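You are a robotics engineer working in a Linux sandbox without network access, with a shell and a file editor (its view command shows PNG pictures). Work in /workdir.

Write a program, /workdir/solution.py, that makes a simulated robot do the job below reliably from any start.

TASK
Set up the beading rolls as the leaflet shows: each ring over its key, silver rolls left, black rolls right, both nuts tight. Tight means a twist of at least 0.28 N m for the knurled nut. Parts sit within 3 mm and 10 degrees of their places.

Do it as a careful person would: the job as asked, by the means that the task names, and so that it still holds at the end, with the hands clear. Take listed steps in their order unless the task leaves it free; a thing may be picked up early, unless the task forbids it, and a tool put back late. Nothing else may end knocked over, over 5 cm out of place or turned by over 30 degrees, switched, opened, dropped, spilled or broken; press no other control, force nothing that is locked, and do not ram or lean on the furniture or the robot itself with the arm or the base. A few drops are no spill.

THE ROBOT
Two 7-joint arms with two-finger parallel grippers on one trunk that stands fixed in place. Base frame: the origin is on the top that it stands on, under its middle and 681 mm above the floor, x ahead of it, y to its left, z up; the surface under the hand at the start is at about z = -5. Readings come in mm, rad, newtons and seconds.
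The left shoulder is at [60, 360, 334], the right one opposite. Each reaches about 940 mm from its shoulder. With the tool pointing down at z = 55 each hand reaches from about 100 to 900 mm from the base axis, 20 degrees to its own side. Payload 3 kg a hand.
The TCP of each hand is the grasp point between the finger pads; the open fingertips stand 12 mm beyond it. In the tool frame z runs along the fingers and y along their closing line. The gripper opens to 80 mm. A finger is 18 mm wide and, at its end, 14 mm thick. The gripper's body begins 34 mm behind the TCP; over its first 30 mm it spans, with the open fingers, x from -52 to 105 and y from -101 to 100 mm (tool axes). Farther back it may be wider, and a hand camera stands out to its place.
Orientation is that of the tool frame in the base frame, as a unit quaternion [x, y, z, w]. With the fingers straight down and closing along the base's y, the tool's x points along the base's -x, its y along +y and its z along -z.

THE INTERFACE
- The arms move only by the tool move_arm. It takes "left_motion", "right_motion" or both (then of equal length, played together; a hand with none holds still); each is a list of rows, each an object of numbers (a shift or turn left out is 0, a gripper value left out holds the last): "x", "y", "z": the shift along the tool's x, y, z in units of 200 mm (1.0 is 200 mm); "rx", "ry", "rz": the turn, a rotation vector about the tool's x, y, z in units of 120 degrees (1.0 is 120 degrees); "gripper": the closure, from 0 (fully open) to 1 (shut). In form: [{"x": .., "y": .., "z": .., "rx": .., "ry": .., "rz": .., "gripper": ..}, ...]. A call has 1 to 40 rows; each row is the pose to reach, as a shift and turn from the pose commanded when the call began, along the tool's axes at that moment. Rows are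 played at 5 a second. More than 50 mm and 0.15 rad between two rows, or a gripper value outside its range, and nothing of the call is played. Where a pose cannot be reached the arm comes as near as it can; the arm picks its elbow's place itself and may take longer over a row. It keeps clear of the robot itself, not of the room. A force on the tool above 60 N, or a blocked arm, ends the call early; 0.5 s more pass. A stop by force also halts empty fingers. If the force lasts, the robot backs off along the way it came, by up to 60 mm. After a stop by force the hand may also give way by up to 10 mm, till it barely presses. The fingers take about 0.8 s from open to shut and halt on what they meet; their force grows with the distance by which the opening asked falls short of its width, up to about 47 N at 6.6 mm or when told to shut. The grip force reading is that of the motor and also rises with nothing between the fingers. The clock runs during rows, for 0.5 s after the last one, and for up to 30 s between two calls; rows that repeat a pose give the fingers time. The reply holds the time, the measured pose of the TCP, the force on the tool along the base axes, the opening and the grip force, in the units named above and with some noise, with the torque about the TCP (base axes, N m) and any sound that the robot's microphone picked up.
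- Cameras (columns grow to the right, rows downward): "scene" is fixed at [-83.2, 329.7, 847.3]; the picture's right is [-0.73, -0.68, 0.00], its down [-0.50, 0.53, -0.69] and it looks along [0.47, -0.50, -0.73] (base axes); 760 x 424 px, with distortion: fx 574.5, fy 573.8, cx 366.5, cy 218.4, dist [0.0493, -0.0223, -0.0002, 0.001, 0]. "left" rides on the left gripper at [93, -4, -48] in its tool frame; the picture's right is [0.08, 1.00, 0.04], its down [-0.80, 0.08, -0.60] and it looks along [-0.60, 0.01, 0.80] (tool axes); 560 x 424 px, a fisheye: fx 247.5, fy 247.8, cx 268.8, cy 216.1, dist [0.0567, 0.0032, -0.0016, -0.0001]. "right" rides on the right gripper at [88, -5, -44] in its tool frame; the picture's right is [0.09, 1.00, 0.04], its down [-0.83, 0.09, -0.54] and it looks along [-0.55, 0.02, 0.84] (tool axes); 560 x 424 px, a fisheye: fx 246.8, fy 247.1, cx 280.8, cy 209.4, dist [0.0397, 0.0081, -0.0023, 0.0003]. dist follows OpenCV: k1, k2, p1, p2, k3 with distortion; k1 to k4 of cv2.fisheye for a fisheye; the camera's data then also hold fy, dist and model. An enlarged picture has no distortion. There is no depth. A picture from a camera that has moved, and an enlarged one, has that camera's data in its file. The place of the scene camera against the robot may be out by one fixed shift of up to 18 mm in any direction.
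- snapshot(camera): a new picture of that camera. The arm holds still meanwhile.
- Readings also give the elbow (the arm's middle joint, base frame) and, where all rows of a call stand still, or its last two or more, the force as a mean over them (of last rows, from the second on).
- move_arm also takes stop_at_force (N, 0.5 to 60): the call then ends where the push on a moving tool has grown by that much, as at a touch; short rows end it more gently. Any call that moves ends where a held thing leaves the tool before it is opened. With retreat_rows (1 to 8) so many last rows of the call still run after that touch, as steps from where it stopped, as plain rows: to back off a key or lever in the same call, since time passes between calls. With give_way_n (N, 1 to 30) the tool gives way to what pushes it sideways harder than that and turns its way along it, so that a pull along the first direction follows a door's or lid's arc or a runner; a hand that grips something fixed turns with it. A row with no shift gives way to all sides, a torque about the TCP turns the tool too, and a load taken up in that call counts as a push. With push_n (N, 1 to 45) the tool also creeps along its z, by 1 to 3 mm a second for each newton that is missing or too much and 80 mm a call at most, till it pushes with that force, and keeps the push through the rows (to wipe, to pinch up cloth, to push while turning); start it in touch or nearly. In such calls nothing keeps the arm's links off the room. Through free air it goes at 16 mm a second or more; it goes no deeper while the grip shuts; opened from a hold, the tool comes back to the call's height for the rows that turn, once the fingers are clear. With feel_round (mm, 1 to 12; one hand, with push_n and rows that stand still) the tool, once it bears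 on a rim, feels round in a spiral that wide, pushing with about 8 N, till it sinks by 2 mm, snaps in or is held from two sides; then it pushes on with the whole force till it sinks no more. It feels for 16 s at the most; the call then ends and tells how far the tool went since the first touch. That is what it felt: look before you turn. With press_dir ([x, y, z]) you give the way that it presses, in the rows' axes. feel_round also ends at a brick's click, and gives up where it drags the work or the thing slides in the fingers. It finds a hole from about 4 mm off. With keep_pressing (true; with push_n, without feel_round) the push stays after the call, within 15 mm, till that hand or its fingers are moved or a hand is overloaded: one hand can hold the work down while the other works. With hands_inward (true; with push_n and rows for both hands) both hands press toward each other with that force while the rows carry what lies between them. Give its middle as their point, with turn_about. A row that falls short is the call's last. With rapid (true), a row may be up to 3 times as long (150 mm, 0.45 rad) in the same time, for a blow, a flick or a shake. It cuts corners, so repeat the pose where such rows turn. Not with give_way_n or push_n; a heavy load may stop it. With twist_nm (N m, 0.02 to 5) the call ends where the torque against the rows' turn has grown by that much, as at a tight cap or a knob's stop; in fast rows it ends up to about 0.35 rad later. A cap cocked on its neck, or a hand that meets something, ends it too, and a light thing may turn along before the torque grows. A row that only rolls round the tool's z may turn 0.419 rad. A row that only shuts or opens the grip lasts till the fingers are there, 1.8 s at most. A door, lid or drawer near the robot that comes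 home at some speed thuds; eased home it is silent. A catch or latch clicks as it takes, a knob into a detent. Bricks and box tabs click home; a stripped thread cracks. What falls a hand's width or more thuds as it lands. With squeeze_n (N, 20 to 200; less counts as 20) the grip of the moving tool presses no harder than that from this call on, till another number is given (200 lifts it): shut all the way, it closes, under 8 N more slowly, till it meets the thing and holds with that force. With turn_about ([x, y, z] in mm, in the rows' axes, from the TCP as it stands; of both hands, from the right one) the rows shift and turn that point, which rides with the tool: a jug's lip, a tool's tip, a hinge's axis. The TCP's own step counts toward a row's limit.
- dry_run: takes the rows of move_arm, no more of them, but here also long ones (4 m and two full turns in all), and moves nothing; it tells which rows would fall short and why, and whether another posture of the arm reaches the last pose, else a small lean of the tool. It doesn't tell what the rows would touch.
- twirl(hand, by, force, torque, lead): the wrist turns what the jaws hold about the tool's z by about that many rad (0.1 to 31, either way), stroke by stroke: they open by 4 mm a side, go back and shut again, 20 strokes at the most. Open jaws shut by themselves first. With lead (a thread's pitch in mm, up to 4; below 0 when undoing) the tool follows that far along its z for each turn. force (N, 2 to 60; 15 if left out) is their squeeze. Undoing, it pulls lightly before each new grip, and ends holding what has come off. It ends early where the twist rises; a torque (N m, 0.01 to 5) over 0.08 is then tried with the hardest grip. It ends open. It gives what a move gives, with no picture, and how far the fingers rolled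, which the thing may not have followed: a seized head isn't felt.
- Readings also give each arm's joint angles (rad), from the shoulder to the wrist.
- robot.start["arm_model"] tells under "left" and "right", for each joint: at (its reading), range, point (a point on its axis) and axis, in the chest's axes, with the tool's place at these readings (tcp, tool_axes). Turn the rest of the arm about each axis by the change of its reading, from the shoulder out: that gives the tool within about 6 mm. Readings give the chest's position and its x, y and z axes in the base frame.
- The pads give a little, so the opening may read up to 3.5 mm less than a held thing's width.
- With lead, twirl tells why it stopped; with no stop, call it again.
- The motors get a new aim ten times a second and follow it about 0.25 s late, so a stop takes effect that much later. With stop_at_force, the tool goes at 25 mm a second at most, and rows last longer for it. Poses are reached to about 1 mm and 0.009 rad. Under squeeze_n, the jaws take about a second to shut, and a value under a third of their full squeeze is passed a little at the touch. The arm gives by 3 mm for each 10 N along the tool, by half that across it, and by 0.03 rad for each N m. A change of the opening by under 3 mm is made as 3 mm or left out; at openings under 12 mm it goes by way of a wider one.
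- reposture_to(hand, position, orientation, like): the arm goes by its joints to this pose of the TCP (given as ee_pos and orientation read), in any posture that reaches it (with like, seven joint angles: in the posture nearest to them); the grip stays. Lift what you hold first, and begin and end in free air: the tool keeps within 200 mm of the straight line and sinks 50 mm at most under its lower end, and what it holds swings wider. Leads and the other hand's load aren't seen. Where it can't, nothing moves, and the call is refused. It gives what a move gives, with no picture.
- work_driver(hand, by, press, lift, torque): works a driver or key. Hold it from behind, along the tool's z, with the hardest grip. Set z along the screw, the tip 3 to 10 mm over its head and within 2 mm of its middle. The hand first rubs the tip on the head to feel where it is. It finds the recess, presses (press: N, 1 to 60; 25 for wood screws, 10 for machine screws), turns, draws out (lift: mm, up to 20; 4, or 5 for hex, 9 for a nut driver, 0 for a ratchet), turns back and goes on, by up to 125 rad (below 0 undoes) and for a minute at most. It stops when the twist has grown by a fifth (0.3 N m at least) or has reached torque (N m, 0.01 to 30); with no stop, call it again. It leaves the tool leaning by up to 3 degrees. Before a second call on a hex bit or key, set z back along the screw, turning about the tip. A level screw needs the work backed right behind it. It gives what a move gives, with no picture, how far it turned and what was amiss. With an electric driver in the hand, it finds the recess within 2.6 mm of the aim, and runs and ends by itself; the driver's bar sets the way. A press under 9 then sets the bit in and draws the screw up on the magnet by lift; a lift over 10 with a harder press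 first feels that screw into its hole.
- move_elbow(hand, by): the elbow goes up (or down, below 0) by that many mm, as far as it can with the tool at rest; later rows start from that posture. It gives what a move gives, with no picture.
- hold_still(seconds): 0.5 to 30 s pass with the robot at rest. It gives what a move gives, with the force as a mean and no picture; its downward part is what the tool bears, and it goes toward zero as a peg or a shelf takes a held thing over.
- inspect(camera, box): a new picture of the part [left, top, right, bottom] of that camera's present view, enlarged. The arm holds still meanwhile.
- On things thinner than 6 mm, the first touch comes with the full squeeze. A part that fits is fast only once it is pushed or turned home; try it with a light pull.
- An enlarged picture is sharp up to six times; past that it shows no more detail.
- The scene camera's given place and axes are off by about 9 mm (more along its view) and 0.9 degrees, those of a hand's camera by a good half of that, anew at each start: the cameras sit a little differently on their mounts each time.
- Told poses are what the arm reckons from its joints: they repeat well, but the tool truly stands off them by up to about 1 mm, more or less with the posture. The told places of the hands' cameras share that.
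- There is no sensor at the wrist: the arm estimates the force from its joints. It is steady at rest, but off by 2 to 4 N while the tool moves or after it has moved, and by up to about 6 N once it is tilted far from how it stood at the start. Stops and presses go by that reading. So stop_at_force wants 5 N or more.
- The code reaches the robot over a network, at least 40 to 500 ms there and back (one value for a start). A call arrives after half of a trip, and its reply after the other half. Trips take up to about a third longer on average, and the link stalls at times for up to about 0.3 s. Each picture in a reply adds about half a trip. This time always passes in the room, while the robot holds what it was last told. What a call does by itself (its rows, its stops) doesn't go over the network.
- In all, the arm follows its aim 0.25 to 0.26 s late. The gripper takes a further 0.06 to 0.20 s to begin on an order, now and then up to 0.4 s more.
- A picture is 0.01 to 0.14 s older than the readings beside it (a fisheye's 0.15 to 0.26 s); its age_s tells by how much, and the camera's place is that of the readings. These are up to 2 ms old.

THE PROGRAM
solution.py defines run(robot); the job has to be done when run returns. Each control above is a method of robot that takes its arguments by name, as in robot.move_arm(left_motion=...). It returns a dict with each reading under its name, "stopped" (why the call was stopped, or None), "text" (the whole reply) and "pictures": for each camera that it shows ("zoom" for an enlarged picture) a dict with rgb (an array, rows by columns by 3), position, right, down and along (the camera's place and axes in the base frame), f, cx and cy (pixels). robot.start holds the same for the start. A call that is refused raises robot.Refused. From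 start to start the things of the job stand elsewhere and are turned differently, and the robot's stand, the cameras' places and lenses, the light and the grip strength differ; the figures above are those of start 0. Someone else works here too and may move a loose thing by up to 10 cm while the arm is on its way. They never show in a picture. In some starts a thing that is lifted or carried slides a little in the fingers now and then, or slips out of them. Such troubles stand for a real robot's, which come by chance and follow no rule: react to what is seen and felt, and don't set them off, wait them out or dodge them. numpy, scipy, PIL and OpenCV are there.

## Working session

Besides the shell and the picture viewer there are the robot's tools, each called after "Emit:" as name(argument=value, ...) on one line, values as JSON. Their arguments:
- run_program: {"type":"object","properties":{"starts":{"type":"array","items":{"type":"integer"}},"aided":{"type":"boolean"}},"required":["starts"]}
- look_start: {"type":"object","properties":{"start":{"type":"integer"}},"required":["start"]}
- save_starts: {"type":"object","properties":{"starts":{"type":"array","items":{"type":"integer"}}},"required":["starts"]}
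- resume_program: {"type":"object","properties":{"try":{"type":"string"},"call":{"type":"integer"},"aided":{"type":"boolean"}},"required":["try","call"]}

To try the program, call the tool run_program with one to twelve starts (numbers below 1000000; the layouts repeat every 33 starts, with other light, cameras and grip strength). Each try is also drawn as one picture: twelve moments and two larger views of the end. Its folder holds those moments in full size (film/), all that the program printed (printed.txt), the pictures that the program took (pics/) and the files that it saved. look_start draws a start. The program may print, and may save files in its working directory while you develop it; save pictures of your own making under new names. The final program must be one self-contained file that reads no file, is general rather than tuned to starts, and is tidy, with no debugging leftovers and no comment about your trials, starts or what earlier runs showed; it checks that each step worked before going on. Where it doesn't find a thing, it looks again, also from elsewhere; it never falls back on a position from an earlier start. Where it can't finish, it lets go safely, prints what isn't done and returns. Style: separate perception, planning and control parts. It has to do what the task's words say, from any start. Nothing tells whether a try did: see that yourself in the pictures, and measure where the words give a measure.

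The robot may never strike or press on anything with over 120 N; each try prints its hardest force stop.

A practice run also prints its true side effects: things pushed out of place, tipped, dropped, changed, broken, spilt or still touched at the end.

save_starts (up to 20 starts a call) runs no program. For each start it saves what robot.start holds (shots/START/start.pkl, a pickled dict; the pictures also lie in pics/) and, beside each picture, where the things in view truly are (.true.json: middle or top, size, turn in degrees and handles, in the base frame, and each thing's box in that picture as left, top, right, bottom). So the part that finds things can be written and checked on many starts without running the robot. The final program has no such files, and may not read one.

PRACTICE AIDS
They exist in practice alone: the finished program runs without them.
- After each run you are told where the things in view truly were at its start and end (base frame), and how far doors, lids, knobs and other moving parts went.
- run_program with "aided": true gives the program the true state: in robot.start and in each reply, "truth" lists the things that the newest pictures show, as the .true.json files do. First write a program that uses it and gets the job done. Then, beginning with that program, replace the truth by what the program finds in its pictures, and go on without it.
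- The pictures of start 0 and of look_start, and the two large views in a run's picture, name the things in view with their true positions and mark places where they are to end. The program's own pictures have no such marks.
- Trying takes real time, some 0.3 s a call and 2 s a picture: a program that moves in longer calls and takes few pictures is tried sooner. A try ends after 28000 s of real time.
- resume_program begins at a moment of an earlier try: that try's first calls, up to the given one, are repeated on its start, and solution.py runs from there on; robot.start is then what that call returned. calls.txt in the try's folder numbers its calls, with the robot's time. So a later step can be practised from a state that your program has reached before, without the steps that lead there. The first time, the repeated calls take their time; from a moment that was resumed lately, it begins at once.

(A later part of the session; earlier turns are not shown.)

Emit:
run_program(starts=[110,112,115,105,122,120,121,124])

```text
start 110: the program ran to its end; ended at 1135 s after 440 calls; force stops 0; side effects: none; picture: runs/041_start110/film.png
truly, at the start (base frame, mm): long spacer middle [275.0, -404.0, 9.0], turned 42.0 degrees; triple ridged roll middle [467.0, -14.0, 9.0], turned -112.0 degrees; short spacer middle [457.0, 313.0, 3.0], turned 134.0 degrees; twin ridged roll middle [257.0, 190.0, 11.0], turned 123.0 degrees; brass bush middle [634.0, -380.0, 3.0], turned -78.0 degrees; long spacer middle [225.0, -311.0, 9.0], turned -30.0 degrees; triple grooved roll middle [376.0, -307.0, 9.0], turned -146.0 degrees; short spacer middle [478.0, -318.0, 3.0], turned -6.0 degrees; twin grooved roll middle [303.0, 50.0, 11.0], turned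 -79.0 degrees; brass bush middle [444.0, -389.0, 3.0], turned 65.0 degrees; steady bridge middle [336.0, -535.0, 3.0], turned -43.0 degrees; rim guide middle [537.0, -192.0, 11.0], turned -78.0 degrees; knurled nut middle [508.0, 130.0, 4.0], turned 159.0 degrees; knurled nut middle [541.0, -441.0, 4.0], turned 73.0 degrees; leaflet middle [706.0, -31.0, 141.0], turned -88.0 degrees
truly, at the end (base frame, mm): long spacer middle [393.0, -211.0, 33.0], turned -87.0 degrees; triple ridged roll middle [386.0, -137.0, 61.0], turned -82.0 degrees; short spacer middle [387.0, -138.0, 83.0], turned -84.0 degrees; twin ridged roll middle [387.0, -138.0, 108.0], turned -85.0 degrees; brass bush middle [386.0, -138.0, 133.0], turned -85.0 degrees; long spacer middle [387.0, -138.0, 33.0], turned -85.0 degrees; triple grooved roll middle [393.0, -211.0, 61.0], turned -85.0 degrees; short spacer middle [393.0, -211.0, 83.0], turned -87.0 degrees; twin grooved roll middle [393.0, -211.0, 108.0], turned -85.0 degrees; brass bush middle [393.0, -211.0, 133.0], turned -85.0 degrees; steady bridge middle [390.0, -174.0, 150.0], turned 94.0 degrees; rim guide middle [334.0, -179.0, 35.0], turned 95.0 degrees; knurled nut middle [393.0, -211.0, 168.0], turned -152.0 degrees; knurled nut middle [387.0, -138.0, 168.0], turned -75.0 degrees
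The roll set is assembled.

start 112: the program ran to its end; ended at 1434 s after 558 calls; force stops 0; side effects: none; picture: runs/041_start112/film.png
truly, at the start (base frame, mm): long spacer middle [342.0, 153.0, 6.0], turned 140.0 degrees; triple ridged roll middle [203.0, 163.0, 6.0], turned -6.0 degrees; short spacer middle [76.0, -95.0, 1.0], turned 144.0 degrees; twin ridged roll middle [301.0, -300.0, 9.0], turned -82.0 degrees; long spacer middle [303.0, -116.0, 6.0], turned 105.0 degrees; triple grooved roll middle [421.0, 288.0, 6.0], turned -156.0 degrees; short spacer middle [347.0, 48.0, 1.0], turned 46.0 degrees; twin grooved roll middle [87.0, -208.0, 9.0], turned 26.0 degrees; brass bush middle [366.0, -219.0, 1.0], turned 77.0 degrees; steady bridge middle [304.0, -521.0, 1.0], turned -60.0 degrees; rim guide middle [251.0, 376.0, 9.0], turned -100.0 degrees; knurled nut middle [308.0, 258.0, 2.0], turned 15.0 degrees; knurled nut middle [219.0, -232.0, 2.0], turned 111.0 degrees; leaflet middle [533.0, -63.0, 135.0], turned -97.0 degrees; plastic cup middle [498.0, -398.0, 45.0], turned -104.0 degrees
truly, at the end (base frame, mm): long spacer middle [232.0, -8.0, 32.0], turned -96.0 degrees; triple ridged roll middle [232.0, -8.0, 61.0], turned -96.0 degrees; twin ridged roll middle [232.0, -8.0, 112.0], turned -96.0 degrees; brass bush middle [232.0, -7.0, 138.0], turned -95.0 degrees; long spacer middle [224.0, -87.0, 32.0], turned -99.0 degrees; triple grooved roll middle [225.0, -86.0, 61.0], turned -96.0 degrees; short spacer middle [231.0, -8.0, 86.0], turned -97.0 degrees; twin grooved roll middle [225.0, -87.0, 112.0], turned -94.0 degrees; brass bush middle [225.0, -86.0, 138.0], turned -95.0 degrees; steady bridge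 middle [229.0, -47.0, 157.0], turned 85.0 degrees; rim guide middle [168.0, -42.0, 34.0], turned 84.0 degrees; knurled nut middle [232.0, -8.0, 176.0], turned -165.0 degrees; knurled nut middle [225.0, -86.0, 176.0], turned -165.0 degrees; leaflet middle [533.0, -63.0, 135.0], turned -97.0 degrees
The roll set is assembled.

start 115: the program ran to its end; ended at 1194 s after 445 calls; force stops 0; side effects: none; picture: runs/041_start115/film.png
truly, at the start (base frame, mm): long spacer middle [191.0, 216.0, 10.0], turned -172.0 degrees; triple ridged roll middle [299.0, 200.0, 10.0], turned 26.0 degrees; short spacer middle [328.0, -401.0, 5.0], turned 9.0 degrees; twin ridged roll middle [314.0, -98.0, 12.0], turned 167.0 degrees; brass bush middle [361.0, -296.0, 5.0], turned -101.0 degrees; long spacer middle [185.0, -108.0, 10.0], turned -16.0 degrees; triple grooved roll middle [463.0, -273.0, 10.0], turned -151.0 degrees; short spacer middle [396.0, 421.0, 5.0], turned 165.0 degrees; twin grooved roll middle [402.0, 122.0, 12.0], turned -53.0 degrees; brass bush middle [111.0, 5.0, 5.0], turned 69.0 degrees; steady bridge middle [282.0, -235.0, 5.0], turned -86.0 degrees; rim guide middle [388.0, 251.0, 12.0], turned 69.0 degrees; knurled nut middle [395.0, 36.0, 6.0], turned -26.0 degrees; knurled nut middle [90.0, -132.0, 6.0], turned 57.0 degrees; leaflet middle [554.0, 37.0, 117.0], turned -89.0 degrees
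truly, at the end (base frame, mm): long spacer middle [289.0, 68.0, 33.0], turned -88.0 degrees; triple ridged roll middle [289.0, 68.0, 59.0], turned -89.0 degrees; short spacer middle [291.0, -5.0, 80.0], turned -88.0 degrees; twin ridged roll middle [289.0, 69.0, 103.0], turned -89.0 degrees; brass bush middle [289.0, 68.0, 126.0], turned -94.0 degrees; long spacer middle [291.0, -5.0, 33.0], turned -90.0 degrees; triple grooved roll middle [290.0, -4.0, 59.0], turned -89.0 degrees; short spacer middle [289.0, 68.0, 80.0], turned -89.0 degrees; twin grooved roll middle [290.0, -5.0, 103.0], turned -88.0 degrees; brass bush middle [290.0, -5.0, 126.0], turned -89.0 degrees; steady bridge middle [290.0, 31.0, 142.0], turned -89.0 degrees; rim guide middle [233.0, 30.0, 35.0], turned -89.0 degrees; knurled nut middle [289.0, 68.0, 159.0], turned 169.0 degrees; knurled nut middle [291.0, -5.0, 159.0], turned 2.0 degrees
The roll set is assembled.

start 105: the program ran to its end; ended at 675 s after 405 calls; force stops 0; side effects: none; picture: runs/041_start105/film.png
truly, at the start (base frame, mm): long spacer middle [364.0, -557.0, 8.0], turned -142.0 degrees; triple ridged roll middle [317.0, -287.0, 8.0], turned -9.0 degrees; short spacer middle [393.0, 70.0, 3.0], turned 71.0 degrees; twin ridged roll middle [412.0, -315.0, 10.0], turned 39.0 degrees; brass bush middle [429.0, -497.0, 3.0], turned 27.0 degrees; long spacer middle [205.0, 183.0, 8.0], turned 55.0 degrees; triple grooved roll middle [560.0, 144.0, 8.0], turned 151.0 degrees; short spacer middle [205.0, -86.0, 3.0], turned 62.0 degrees; twin grooved roll middle [218.0, -477.0, 10.0], turned 49.0 degrees; brass bush middle [466.0, 164.0, 3.0], turned 7.0 degrees; steady bridge middle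 [108.0, -218.0, 3.0], turned -94.0 degrees; rim guide middle [200.0, 293.0, 10.0], turned -5.0 degrees; knurled nut middle [120.0, -38.0, 4.0], turned -13.0 degrees; knurled nut middle [395.0, -428.0, 4.0], turned 0.0 degrees; deionised water jug middle [568.0, -621.0, 138.0], turned 23.0 degrees; leaflet middle [622.0, -132.0, 130.0], turned -89.0 degrees
truly, at the end (base frame, mm): long spacer middle [332.0, -153.0, 30.0], turned -90.0 degrees; triple ridged roll middle [332.0, -73.0, 57.0], turned -91.0 degrees; short spacer middle [393.0, 70.0, 3.0], turned 71.0 degrees; twin ridged roll middle [412.0, -315.0, 10.0], turned 39.0 degrees; brass bush middle [429.0, -497.0, 3.0], turned 27.0 degrees; long spacer middle [333.0, -72.0, 30.0], turned -91.0 degrees; triple grooved roll middle [560.0, 144.0, 8.0], turned 151.0 degrees; short spacer middle [205.0, -86.0, 3.0], turned 62.0 degrees; twin grooved roll middle [218.0, -477.0, 10.0], turned 49.0 degrees; brass bush middle [466.0, 164.0, 3.0], turned 7.0 degrees; steady bridge middle [108.0, -218.0, 3.0], turned -94.0 degrees; rim guide middle [200.0, 293.0, 10.0], turned -5.0 degrees; knurled nut middle [120.0, -38.0, 4.0], turned -13.0 degrees; knurled nut middle [395.0, -428.0, 4.0], turned 0.0 degrees; leaflet middle [623.0, -132.0, 131.0], turned -90.0 degrees
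Not done: right triple grooved roll, left short spacer, right short spacer, left twin ridged roll, right twin grooved roll, left brass bush, right brass bush, steady bridge, left knurled nut, right knurled nut, rim guide - the fingers did not get it

start 122: the program ran to its end; ended at 1235 s after 517 calls; force stops 0; side effects: none; picture: runs/041_start122/film.png
truly, at the start (base frame, mm): triple ridged roll middle [203.0, -234.0, 9.0], turned -84.0 degrees; short spacer middle [88.0, 38.0, 4.0], turned 29.0 degrees; twin ridged roll middle [342.0, -216.0, 10.0], turned -87.0 degrees; brass bush middle [360.0, 263.0, 4.0], turned -1.0 degrees; long spacer middle [123.0, -46.0, 9.0], turned -76.0 degrees; triple grooved roll middle [224.0, 149.0, 9.0], turned -34.0 degrees; short spacer middle [267.0, 103.0, 4.0], turned -121.0 degrees; twin grooved roll middle [235.0, 305.0, 10.0], turned 18.0 degrees; brass bush middle [345.0, -20.0, 4.0], turned 96.0 degrees; steady bridge middle [192.0, -445.0, 4.0], turned 34.0 degrees; rim guide middle [152.0, 143.0, 10.0], turned 118.0 degrees; knurled nut middle [322.0, -113.0, 5.0], turned 168.0 degrees; knurled nut middle [282.0, -308.0, 5.0], turned 40.0 degrees; leaflet middle [486.0, -40.0, 128.0], turned -90.0 degrees; spray bottle middle [470.0, -426.0, 122.0], turned 8.0 degrees; plastic cup middle [451.0, 354.0, 43.0], turned 108.0 degrees
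truly, at the end (base frame, mm): long spacer middle [244.0, -7.0, 28.0], turned -90.0 degrees; triple ridged roll middle [244.0, -7.0, 51.0], turned -90.0 degrees; twin ridged roll middle [244.0, -7.0, 90.0], turned -89.0 degrees; brass bush middle [244.0, -7.0, 110.0], turned -90.0 degrees; triple grooved roll middle [244.0, -73.0, 51.0], turned -90.0 degrees; short spacer middle [244.0, -7.0, 69.0], turned -92.0 degrees; twin grooved roll middle [244.0, -73.0, 90.0], turned -91.0 degrees; brass bush middle [245.0, -73.0, 110.0], turned -90.0 degrees; steady bridge middle [245.0, -41.0, 124.0], turned -89.0 degrees; rim guide middle [193.0, -41.0, 30.0], turned -90.0 degrees; knurled nut middle [244.0, -73.0, 139.0], turned 118.0 degrees; knurled nut middle [244.0, -7.0, 139.0], turned -118.0 degrees; leaflet middle [486.0, -40.0, 128.0], turned -90.0 degrees; spray bottle middle [470.0, -426.0, 122.0], turned 8.0 degrees
The roll set is assembled.

start 120: the program ran to its end; ended at 1203 s after 450 calls; force stops 0; side effects: none; picture: runs/041_start120/film.png
truly, at the start (base frame, mm): long spacer middle [94.0, 53.0, 2.0], turned 70.0 degrees; triple ridged roll middle [307.0, -349.0, 2.0], turned 119.0 degrees; short spacer middle [467.0, 233.0, -2.0], turned -84.0 degrees; twin ridged roll middle [335.0, -240.0, 4.0], turned -101.0 degrees; brass bush middle [181.0, -192.0, -2.0], turned 131.0 degrees; long spacer middle [395.0, 58.0, 2.0], turned -156.0 degrees; triple grooved roll middle [164.0, -255.0, 2.0], turned -4.0 degrees; short spacer middle [423.0, -133.0, -2.0], turned 131.0 degrees; twin grooved roll middle [311.0, 121.0, 4.0], turned 7.0 degrees; brass bush middle [380.0, -39.0, -2.0], turned -49.0 degrees; steady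 bridge middle [435.0, -429.0, -2.0], turned 105.0 degrees; rim guide middle [214.0, 263.0, 4.0], turned -83.0 degrees; knurled nut middle [239.0, 23.0, -1.0], turned -124.0 degrees; knurled nut middle [552.0, -344.0, -1.0], turned -154.0 degrees; leaflet middle [556.0, -37.0, 104.0], turned -83.0 degrees
truly, at the end (base frame, mm): long spacer middle [307.0, -137.0, 23.0], turned -83.0 degrees; triple ridged roll middle [298.0, -69.0, 47.0], turned -83.0 degrees; short spacer middle [299.0, -69.0, 66.0], turned -82.0 degrees; twin ridged roll middle [298.0, -69.0, 88.0], turned -84.0 degrees; brass bush middle [298.0, -68.0, 109.0], turned -84.0 degrees; long spacer middle [299.0, -68.0, 23.0], turned -84.0 degrees; triple grooved roll middle [306.0, -136.0, 47.0], turned -82.0 degrees; short spacer middle [307.0, -136.0, 66.0], turned -83.0 degrees; twin grooved roll middle [306.0, -136.0, 88.0], turned -82.0 degrees; brass bush middle [306.0, -137.0, 109.0], turned -83.0 degrees; steady bridge middle [303.0, -103.0, 124.0], turned -83.0 degrees; rim guide middle [250.0, -109.0, 25.0], turned -83.0 degrees; knurled nut middle [307.0, -137.0, 139.0], turned -160.0 degrees; knurled nut middle [299.0, -68.0, 139.0], turned -76.0 degrees
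The roll set is assembled.

start 121: the program ran to its end; ended at 1734 s after 629 calls; force stops 0; side effects: none; picture: runs/041_start121/film.png
truly, at the start (base frame, mm): long spacer middle [366.0, 22.0, 11.0], turned 42.0 degrees; triple ridged roll middle [182.0, -214.0, 11.0], turned 3.0 degrees; short spacer middle [283.0, -181.0, 6.0], turned 124.0 degrees; twin ridged roll middle [205.0, -77.0, 13.0], turned -10.0 degrees; brass bush middle [356.0, 170.0, 6.0], turned 102.0 degrees; long spacer middle [453.0, -127.0, 11.0], turned -176.0 degrees; triple grooved roll middle [302.0, -251.0, 11.0], turned -96.0 degrees; short spacer middle [204.0, 357.0, 6.0], turned 33.0 degrees; twin grooved roll middle [388.0, -73.0, 13.0], turned -152.0 degrees; brass bush middle [300.0, -88.0, 6.0], turned 60.0 degrees; steady bridge middle [320.0, -351.0, 6.0], turned 53.0 degrees; rim guide middle [400.0, 396.0, 13.0], turned -109.0 degrees; knurled nut middle [313.0, 199.0, 7.0], turned 177.0 degrees; knurled nut middle [135.0, 219.0, 7.0], turned -161.0 degrees; leaflet middle [558.0, 88.0, 119.0], turned -81.0 degrees; plastic cup middle [423.0, -473.0, 45.0], turned -65.0 degrees
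truly, at the end (base frame, mm): long spacer middle [291.0, -2.0, 31.0], turned -82.0 degrees; triple ridged roll middle [283.0, 64.0, 56.0], turned -85.0 degrees; short spacer middle [283.0, 64.0, 75.0], turned -84.0 degrees; twin ridged roll middle [282.0, 63.0, 96.0], turned -83.0 degrees; brass bush middle [282.0, 64.0, 118.0], turned -84.0 degrees; long spacer middle [282.0, 64.0, 31.0], turned -83.0 degrees; triple grooved roll middle [290.0, -2.0, 56.0], turned -84.0 degrees; twin grooved roll middle [290.0, -2.0, 96.0], turned -83.0 degrees; brass bush middle [290.0, -2.0, 118.0], turned -84.0 degrees; steady bridge middle [287.0, 30.0, 133.0], turned 97.0 degrees; rim guide middle [236.0, 25.0, 33.0], turned -83.0 degrees; knurled nut middle [283.0, 64.0, 148.0], turned -79.0 degrees; knurled nut middle [290.0, -2.0, 148.0], turned -43.0 degrees
The roll set is assembled.

start 124: the program ran to its end; ended at 1104 s after 472 calls; force stops 2, the hardest at 75 N; side effects: none; picture: runs/041_start124/film.png
truly, at the start (base frame, mm): long spacer middle [297.0, 145.0, 5.0], turned -29.0 degrees; triple ridged roll middle [300.0, 306.0, 5.0], turned 82.0 degrees; twin ridged roll middle [201.0, -231.0, 7.0], turned -173.0 degrees; brass bush middle [438.0, -182.0, 0.0], turned 41.0 degrees; long spacer middle [474.0, -30.0, 5.0], turned -16.0 degrees; triple grooved roll middle [236.0, -317.0, 5.0], turned 82.0 degrees; short spacer middle [355.0, 139.0, 0.0], turned -19.0 degrees; twin grooved roll middle [183.0, -85.0, 7.0], turned -81.0 degrees; brass bush middle [259.0, 243.0, 0.0], turned -132.0 degrees; steady bridge middle [393.0, -362.0, 0.0], turned 143.0 degrees; rim guide middle [180.0, 81.0, 7.0], turned -114.0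 degrees; knurled nut middle [383.0, 240.0, 1.0], turned 51.0 degrees; knurled nut middle [452.0, 92.0, 1.0], turned 92.0 degrees; leaflet middle [616.0, -67.0, 128.0], turned -95.0 degrees; cup lid middle [387.0, 479.0, 4.0], turned 128.0 degrees; cup lid middle [482.0, 536.0, 4.0], turned 88.0 degrees
truly, at the end (base frame, mm): long spacer middle [330.0, 21.0, 29.0], turned -94.0 degrees; triple ridged roll middle [330.0, 21.0, 57.0], turned -96.0 degrees; short spacer middle [323.0, -58.0, 80.0], turned -95.0 degrees; twin ridged roll middle [330.0, 22.0, 105.0], turned -94.0 degrees; brass bush middle [322.0, -58.0, 129.0], turned -95.0 degrees; long spacer middle [323.0, -58.0, 29.0], turned -97.0 degrees; triple grooved roll middle [323.0, -58.0, 57.0], turned -96.0 degrees; short spacer middle [330.0, 21.0, 80.0], turned -95.0 degrees; twin grooved roll middle [322.0, -59.0, 105.0], turned -95.0 degrees; brass bush middle [330.0, 21.0, 129.0], turned -95.0 degrees; steady bridge middle [326.0, -18.0, 147.0], turned 85.0 degrees; rim guide middle [264.0, -13.0, 31.0], turned -95.0 degrees; knurled nut middle [330.0, 21.0, 165.0], turned -74.0 degrees; knurled nut middle [323.0, -58.0, 165.0], turned -112.0 degrees
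The roll set is assembled.
```

```bash
cd /workdir; ls; ls runs | tail -20; wc -l src/*.py
```

```text
dev
exp
pics
runs
shots
solution.py
src
start0
view
038_start118
038_start119
038_start127
039_start101
040_start103
040_start104
040_start106
040_start108
040_start110
040_start111
040_start134
040_start147
041_start105
041_start110
041_start112
041_start115
041_start120
041_start121
041_start122
041_start124
    43 src/00_head.py
   180 src/10_geometry.py
    35 src/12_solid.py
    91 src/20_camera.py
   209 src/22_image.py
   182 src/24_fixture.py
   309 src/26_parts.py
    90 src/28_closeup.py
    98 src/29_fallen.py
   137 src/30_room.py
   182 src/40_planner.py
   167 src/42_router.py
   409 src/44_grips.py
   141 src/50_control.py
   103 src/54_mover.py
    75 src/56_nuts.py
   171 src/60_scout.py
   286 src/64_fitter.py
   150 src/70_job.py
    51 src/95_dev.py
  3109 total
```

```bash
cd /workdir; cat dev/sl.sh; cat dev/lg.sh; ls runs/041_start105 | head -30; wc -l runs/041_start105/log.txt; cat runs/041_start105/printed.txt | cut -c1-200 | head -40
```

```text
#!/bin/bash
# sl.sh 017s6 A B [grep -v pattern]: like lg.sh, with dry runs shortened
r=$(echo $1 | sed 's/s/_start/'); awk -v a=$2 -v b=$3 '{n=substr($1,2)+0} n>=a&&n<=b' /workdir/runs/$r/log.txt | sed -E "s/ +/ /g; s/\[ /[/g; s/ t[0-9]+\]/]/; s/the arm would meet the robot's body/BODY/; s/no clear posture reaches the last pose from here/NOPOST/; s/ hand would fall short//; s/it does with the tool turned by/T/; s/rad about the base axes//; s/\{'stopped': 'stopped in//" | awk '/dry_run/{if(++c>1)next} /approach/{c=0} {print}' | grep -v -E "\] fit |${4:-ZZZ}" | cut -c1-${W:-170}
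#!/bin/bash
# lg.sh 017s6 A B [grep -v pattern]
r=$(echo $1 | sed 's/s/_start/'); awk -v a=$2 -v b=$3 '{n=substr($1,2)+0} n>=a&&n<=b' /workdir/runs/$r/log.txt | grep -v -E "${4:-ZZZ}" | sed -E 's/ +/ /g; s/\[ /[/g; s/ t[0-9]+\]/]/' | cut -c1-${W:-170}
cal.pkl
calls.txt
film
film.png
log.txt
pics
printed.txt
rec.pkl
solution.py
state112.gz
state136.gz
state158.gz
state93.gz
283 runs/041_start105/log.txt
Not done: right triple grooved roll, left short spacer, right short spacer, left twin ridged roll, right twin grooved roll, left brass bush, right brass bush, steady bridge, left knurled nut, right kn
```

```bash
cd /workdir; W=230 dev/sl.sh 041s105 155 200 | head -70; grep "passed its limit" runs/041_start124/log.txt | cut -c1-300
```

```text
[158] SEATED left triple ridged roll [-0.09 -0.48 0.36] q 0.6
[158] === SEAT right triple grooved roll cpu 33.58
[158] approach left [561.04 145.95 18.69] cost 2.02 [0.35 0.4 0.05 2.24 -0.04 0.5 -1.21]
[160] way left 14 [[334, -73, 218], [353, 15, 265], [495, 212, 134], [561, 146, 89]] off 0.01 [-0.14 0.47 0.51 2.22 -0.43 0.56 -0.94]
[163] measure triple grooved roll [-0.25 -2.18 0.13] dz 0.13 dyaw -4.74 q 0.87
[164] move_arm  row 14 (left hand): the force on the tool changed by as much as was asked'}
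[165] TROUBLE Lost('the fingers did not get it')
[167] way left 14 [[561, 146, 89], [498, 190, 208], [506, 203, 289], [519, 113, 328]] off 0.03 [0.01 -0.12 0.57 2.25 -0.41 0.93 -1.61]
[169] stock triple grooved roll [561.92 147. 21.69] 55.58 0.62 (0.63, 1.4, 0.56, 1, 0.98) True
[169] approach left [561.92 147. 18.69] cost 1.94 [0.33 0.4 0.07 2.24 -0.06 0.5 -1.21]
[171] way left 12 [[522, 111, 327], [497, 179, 333], [557, 183, 183], [562, 147, 89]] off 0.01 [-0.12 0.46 0.5 2.22 -0.41 0.55 -0.96]
[174] measure triple grooved roll [-1.11 -3.23 0.11] dz 0.11 dyaw 5.58 q 0.89
[175] move_arm  row 9 (left hand): the force on the tool changed by as much as was asked'}
[176] TROUBLE Lost('the fingers did not get it')
[178] way left 10 [[561, 146, 88], [555, 177, 201], [467, 136, 298], [520, 114, 328]] off 0.03 [-0.19 -0.15 0.77 2.26 -0.36 0.92 -1.66]
[180] stock triple grooved roll [561.95 146.93 21.69] 64.26 0.62 (0.63, 0.9, 0.56, 1, 0.99) True
[180] approach left [561.95 146.93 18.69] cost 2.07 [0.34 0.4 0.05 2.24 -0.04 0.5 -1.06]
[182] way left 15 [[522, 112, 327], [573, 86, 316], [540, 228, 254], [562, 147, 89]] off 0.01 [-0.2 0.49 0.58 2.21 -0.5 0.57 -0.75]
[185] measure triple grooved roll [-1.33 -2.93 -0.19] dz -0.19 dyaw -3.23 q 0.85
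[186] move_arm  row 11 (left hand): the force on the tool changed by as much as was asked'}
[187] TROUBLE Lost('the fingers did not get it')
[189] way left 12 [[562, 145, 90], [539, 147, 229], [584, 61, 362], [551, 94, 328]] off 0.04 [-0.12 0.19 0.78 1.89 -0.5 1.35 -0.91]
[191] stock triple grooved roll [561.59 146.68 21.69] 59.94 0.59 (0.59, 1.5, 0.55, 1, 0.98) False
[193] way left 5 [[552, 93, 328], [551, 93, 367], [536, 108, 423], [528, 115, 440]] off 0.01 [-0.17 -0.03 0.76 1.82 -0.28 1.49 -1.12]
[194] hop left 1 0.01 [0. -0.6 0. 1.6 0. 1.7 0. ]
[196] way right 23 [[397, -360, 769], [397, -360, 769], [475, 179, 201], [475, 179, 201]] off 0.05 [0.32 0.67 0.81 1.72 -1.04 1.08 1.28]
[200] way right 11 [[475, 178, 201], [475, 178, 201], [477, 81, 194], [477, 81, 194]] off 0.01 [-0.27 0.53 1.04 2.2 -1.29 0.41 0.07]
[346 t641]     twirl {'stopped': 'the force on the tool passed its limit at 75 N (the readings are from after the stop)', 'fingers rolled': 3.473, 'strokes': 5}
[350 t647]     move_arm {'stopped': 'stopped in row 2 (right hand): the force on the tool passed its limit at 60 N (the readings are from after the stop)'}
```

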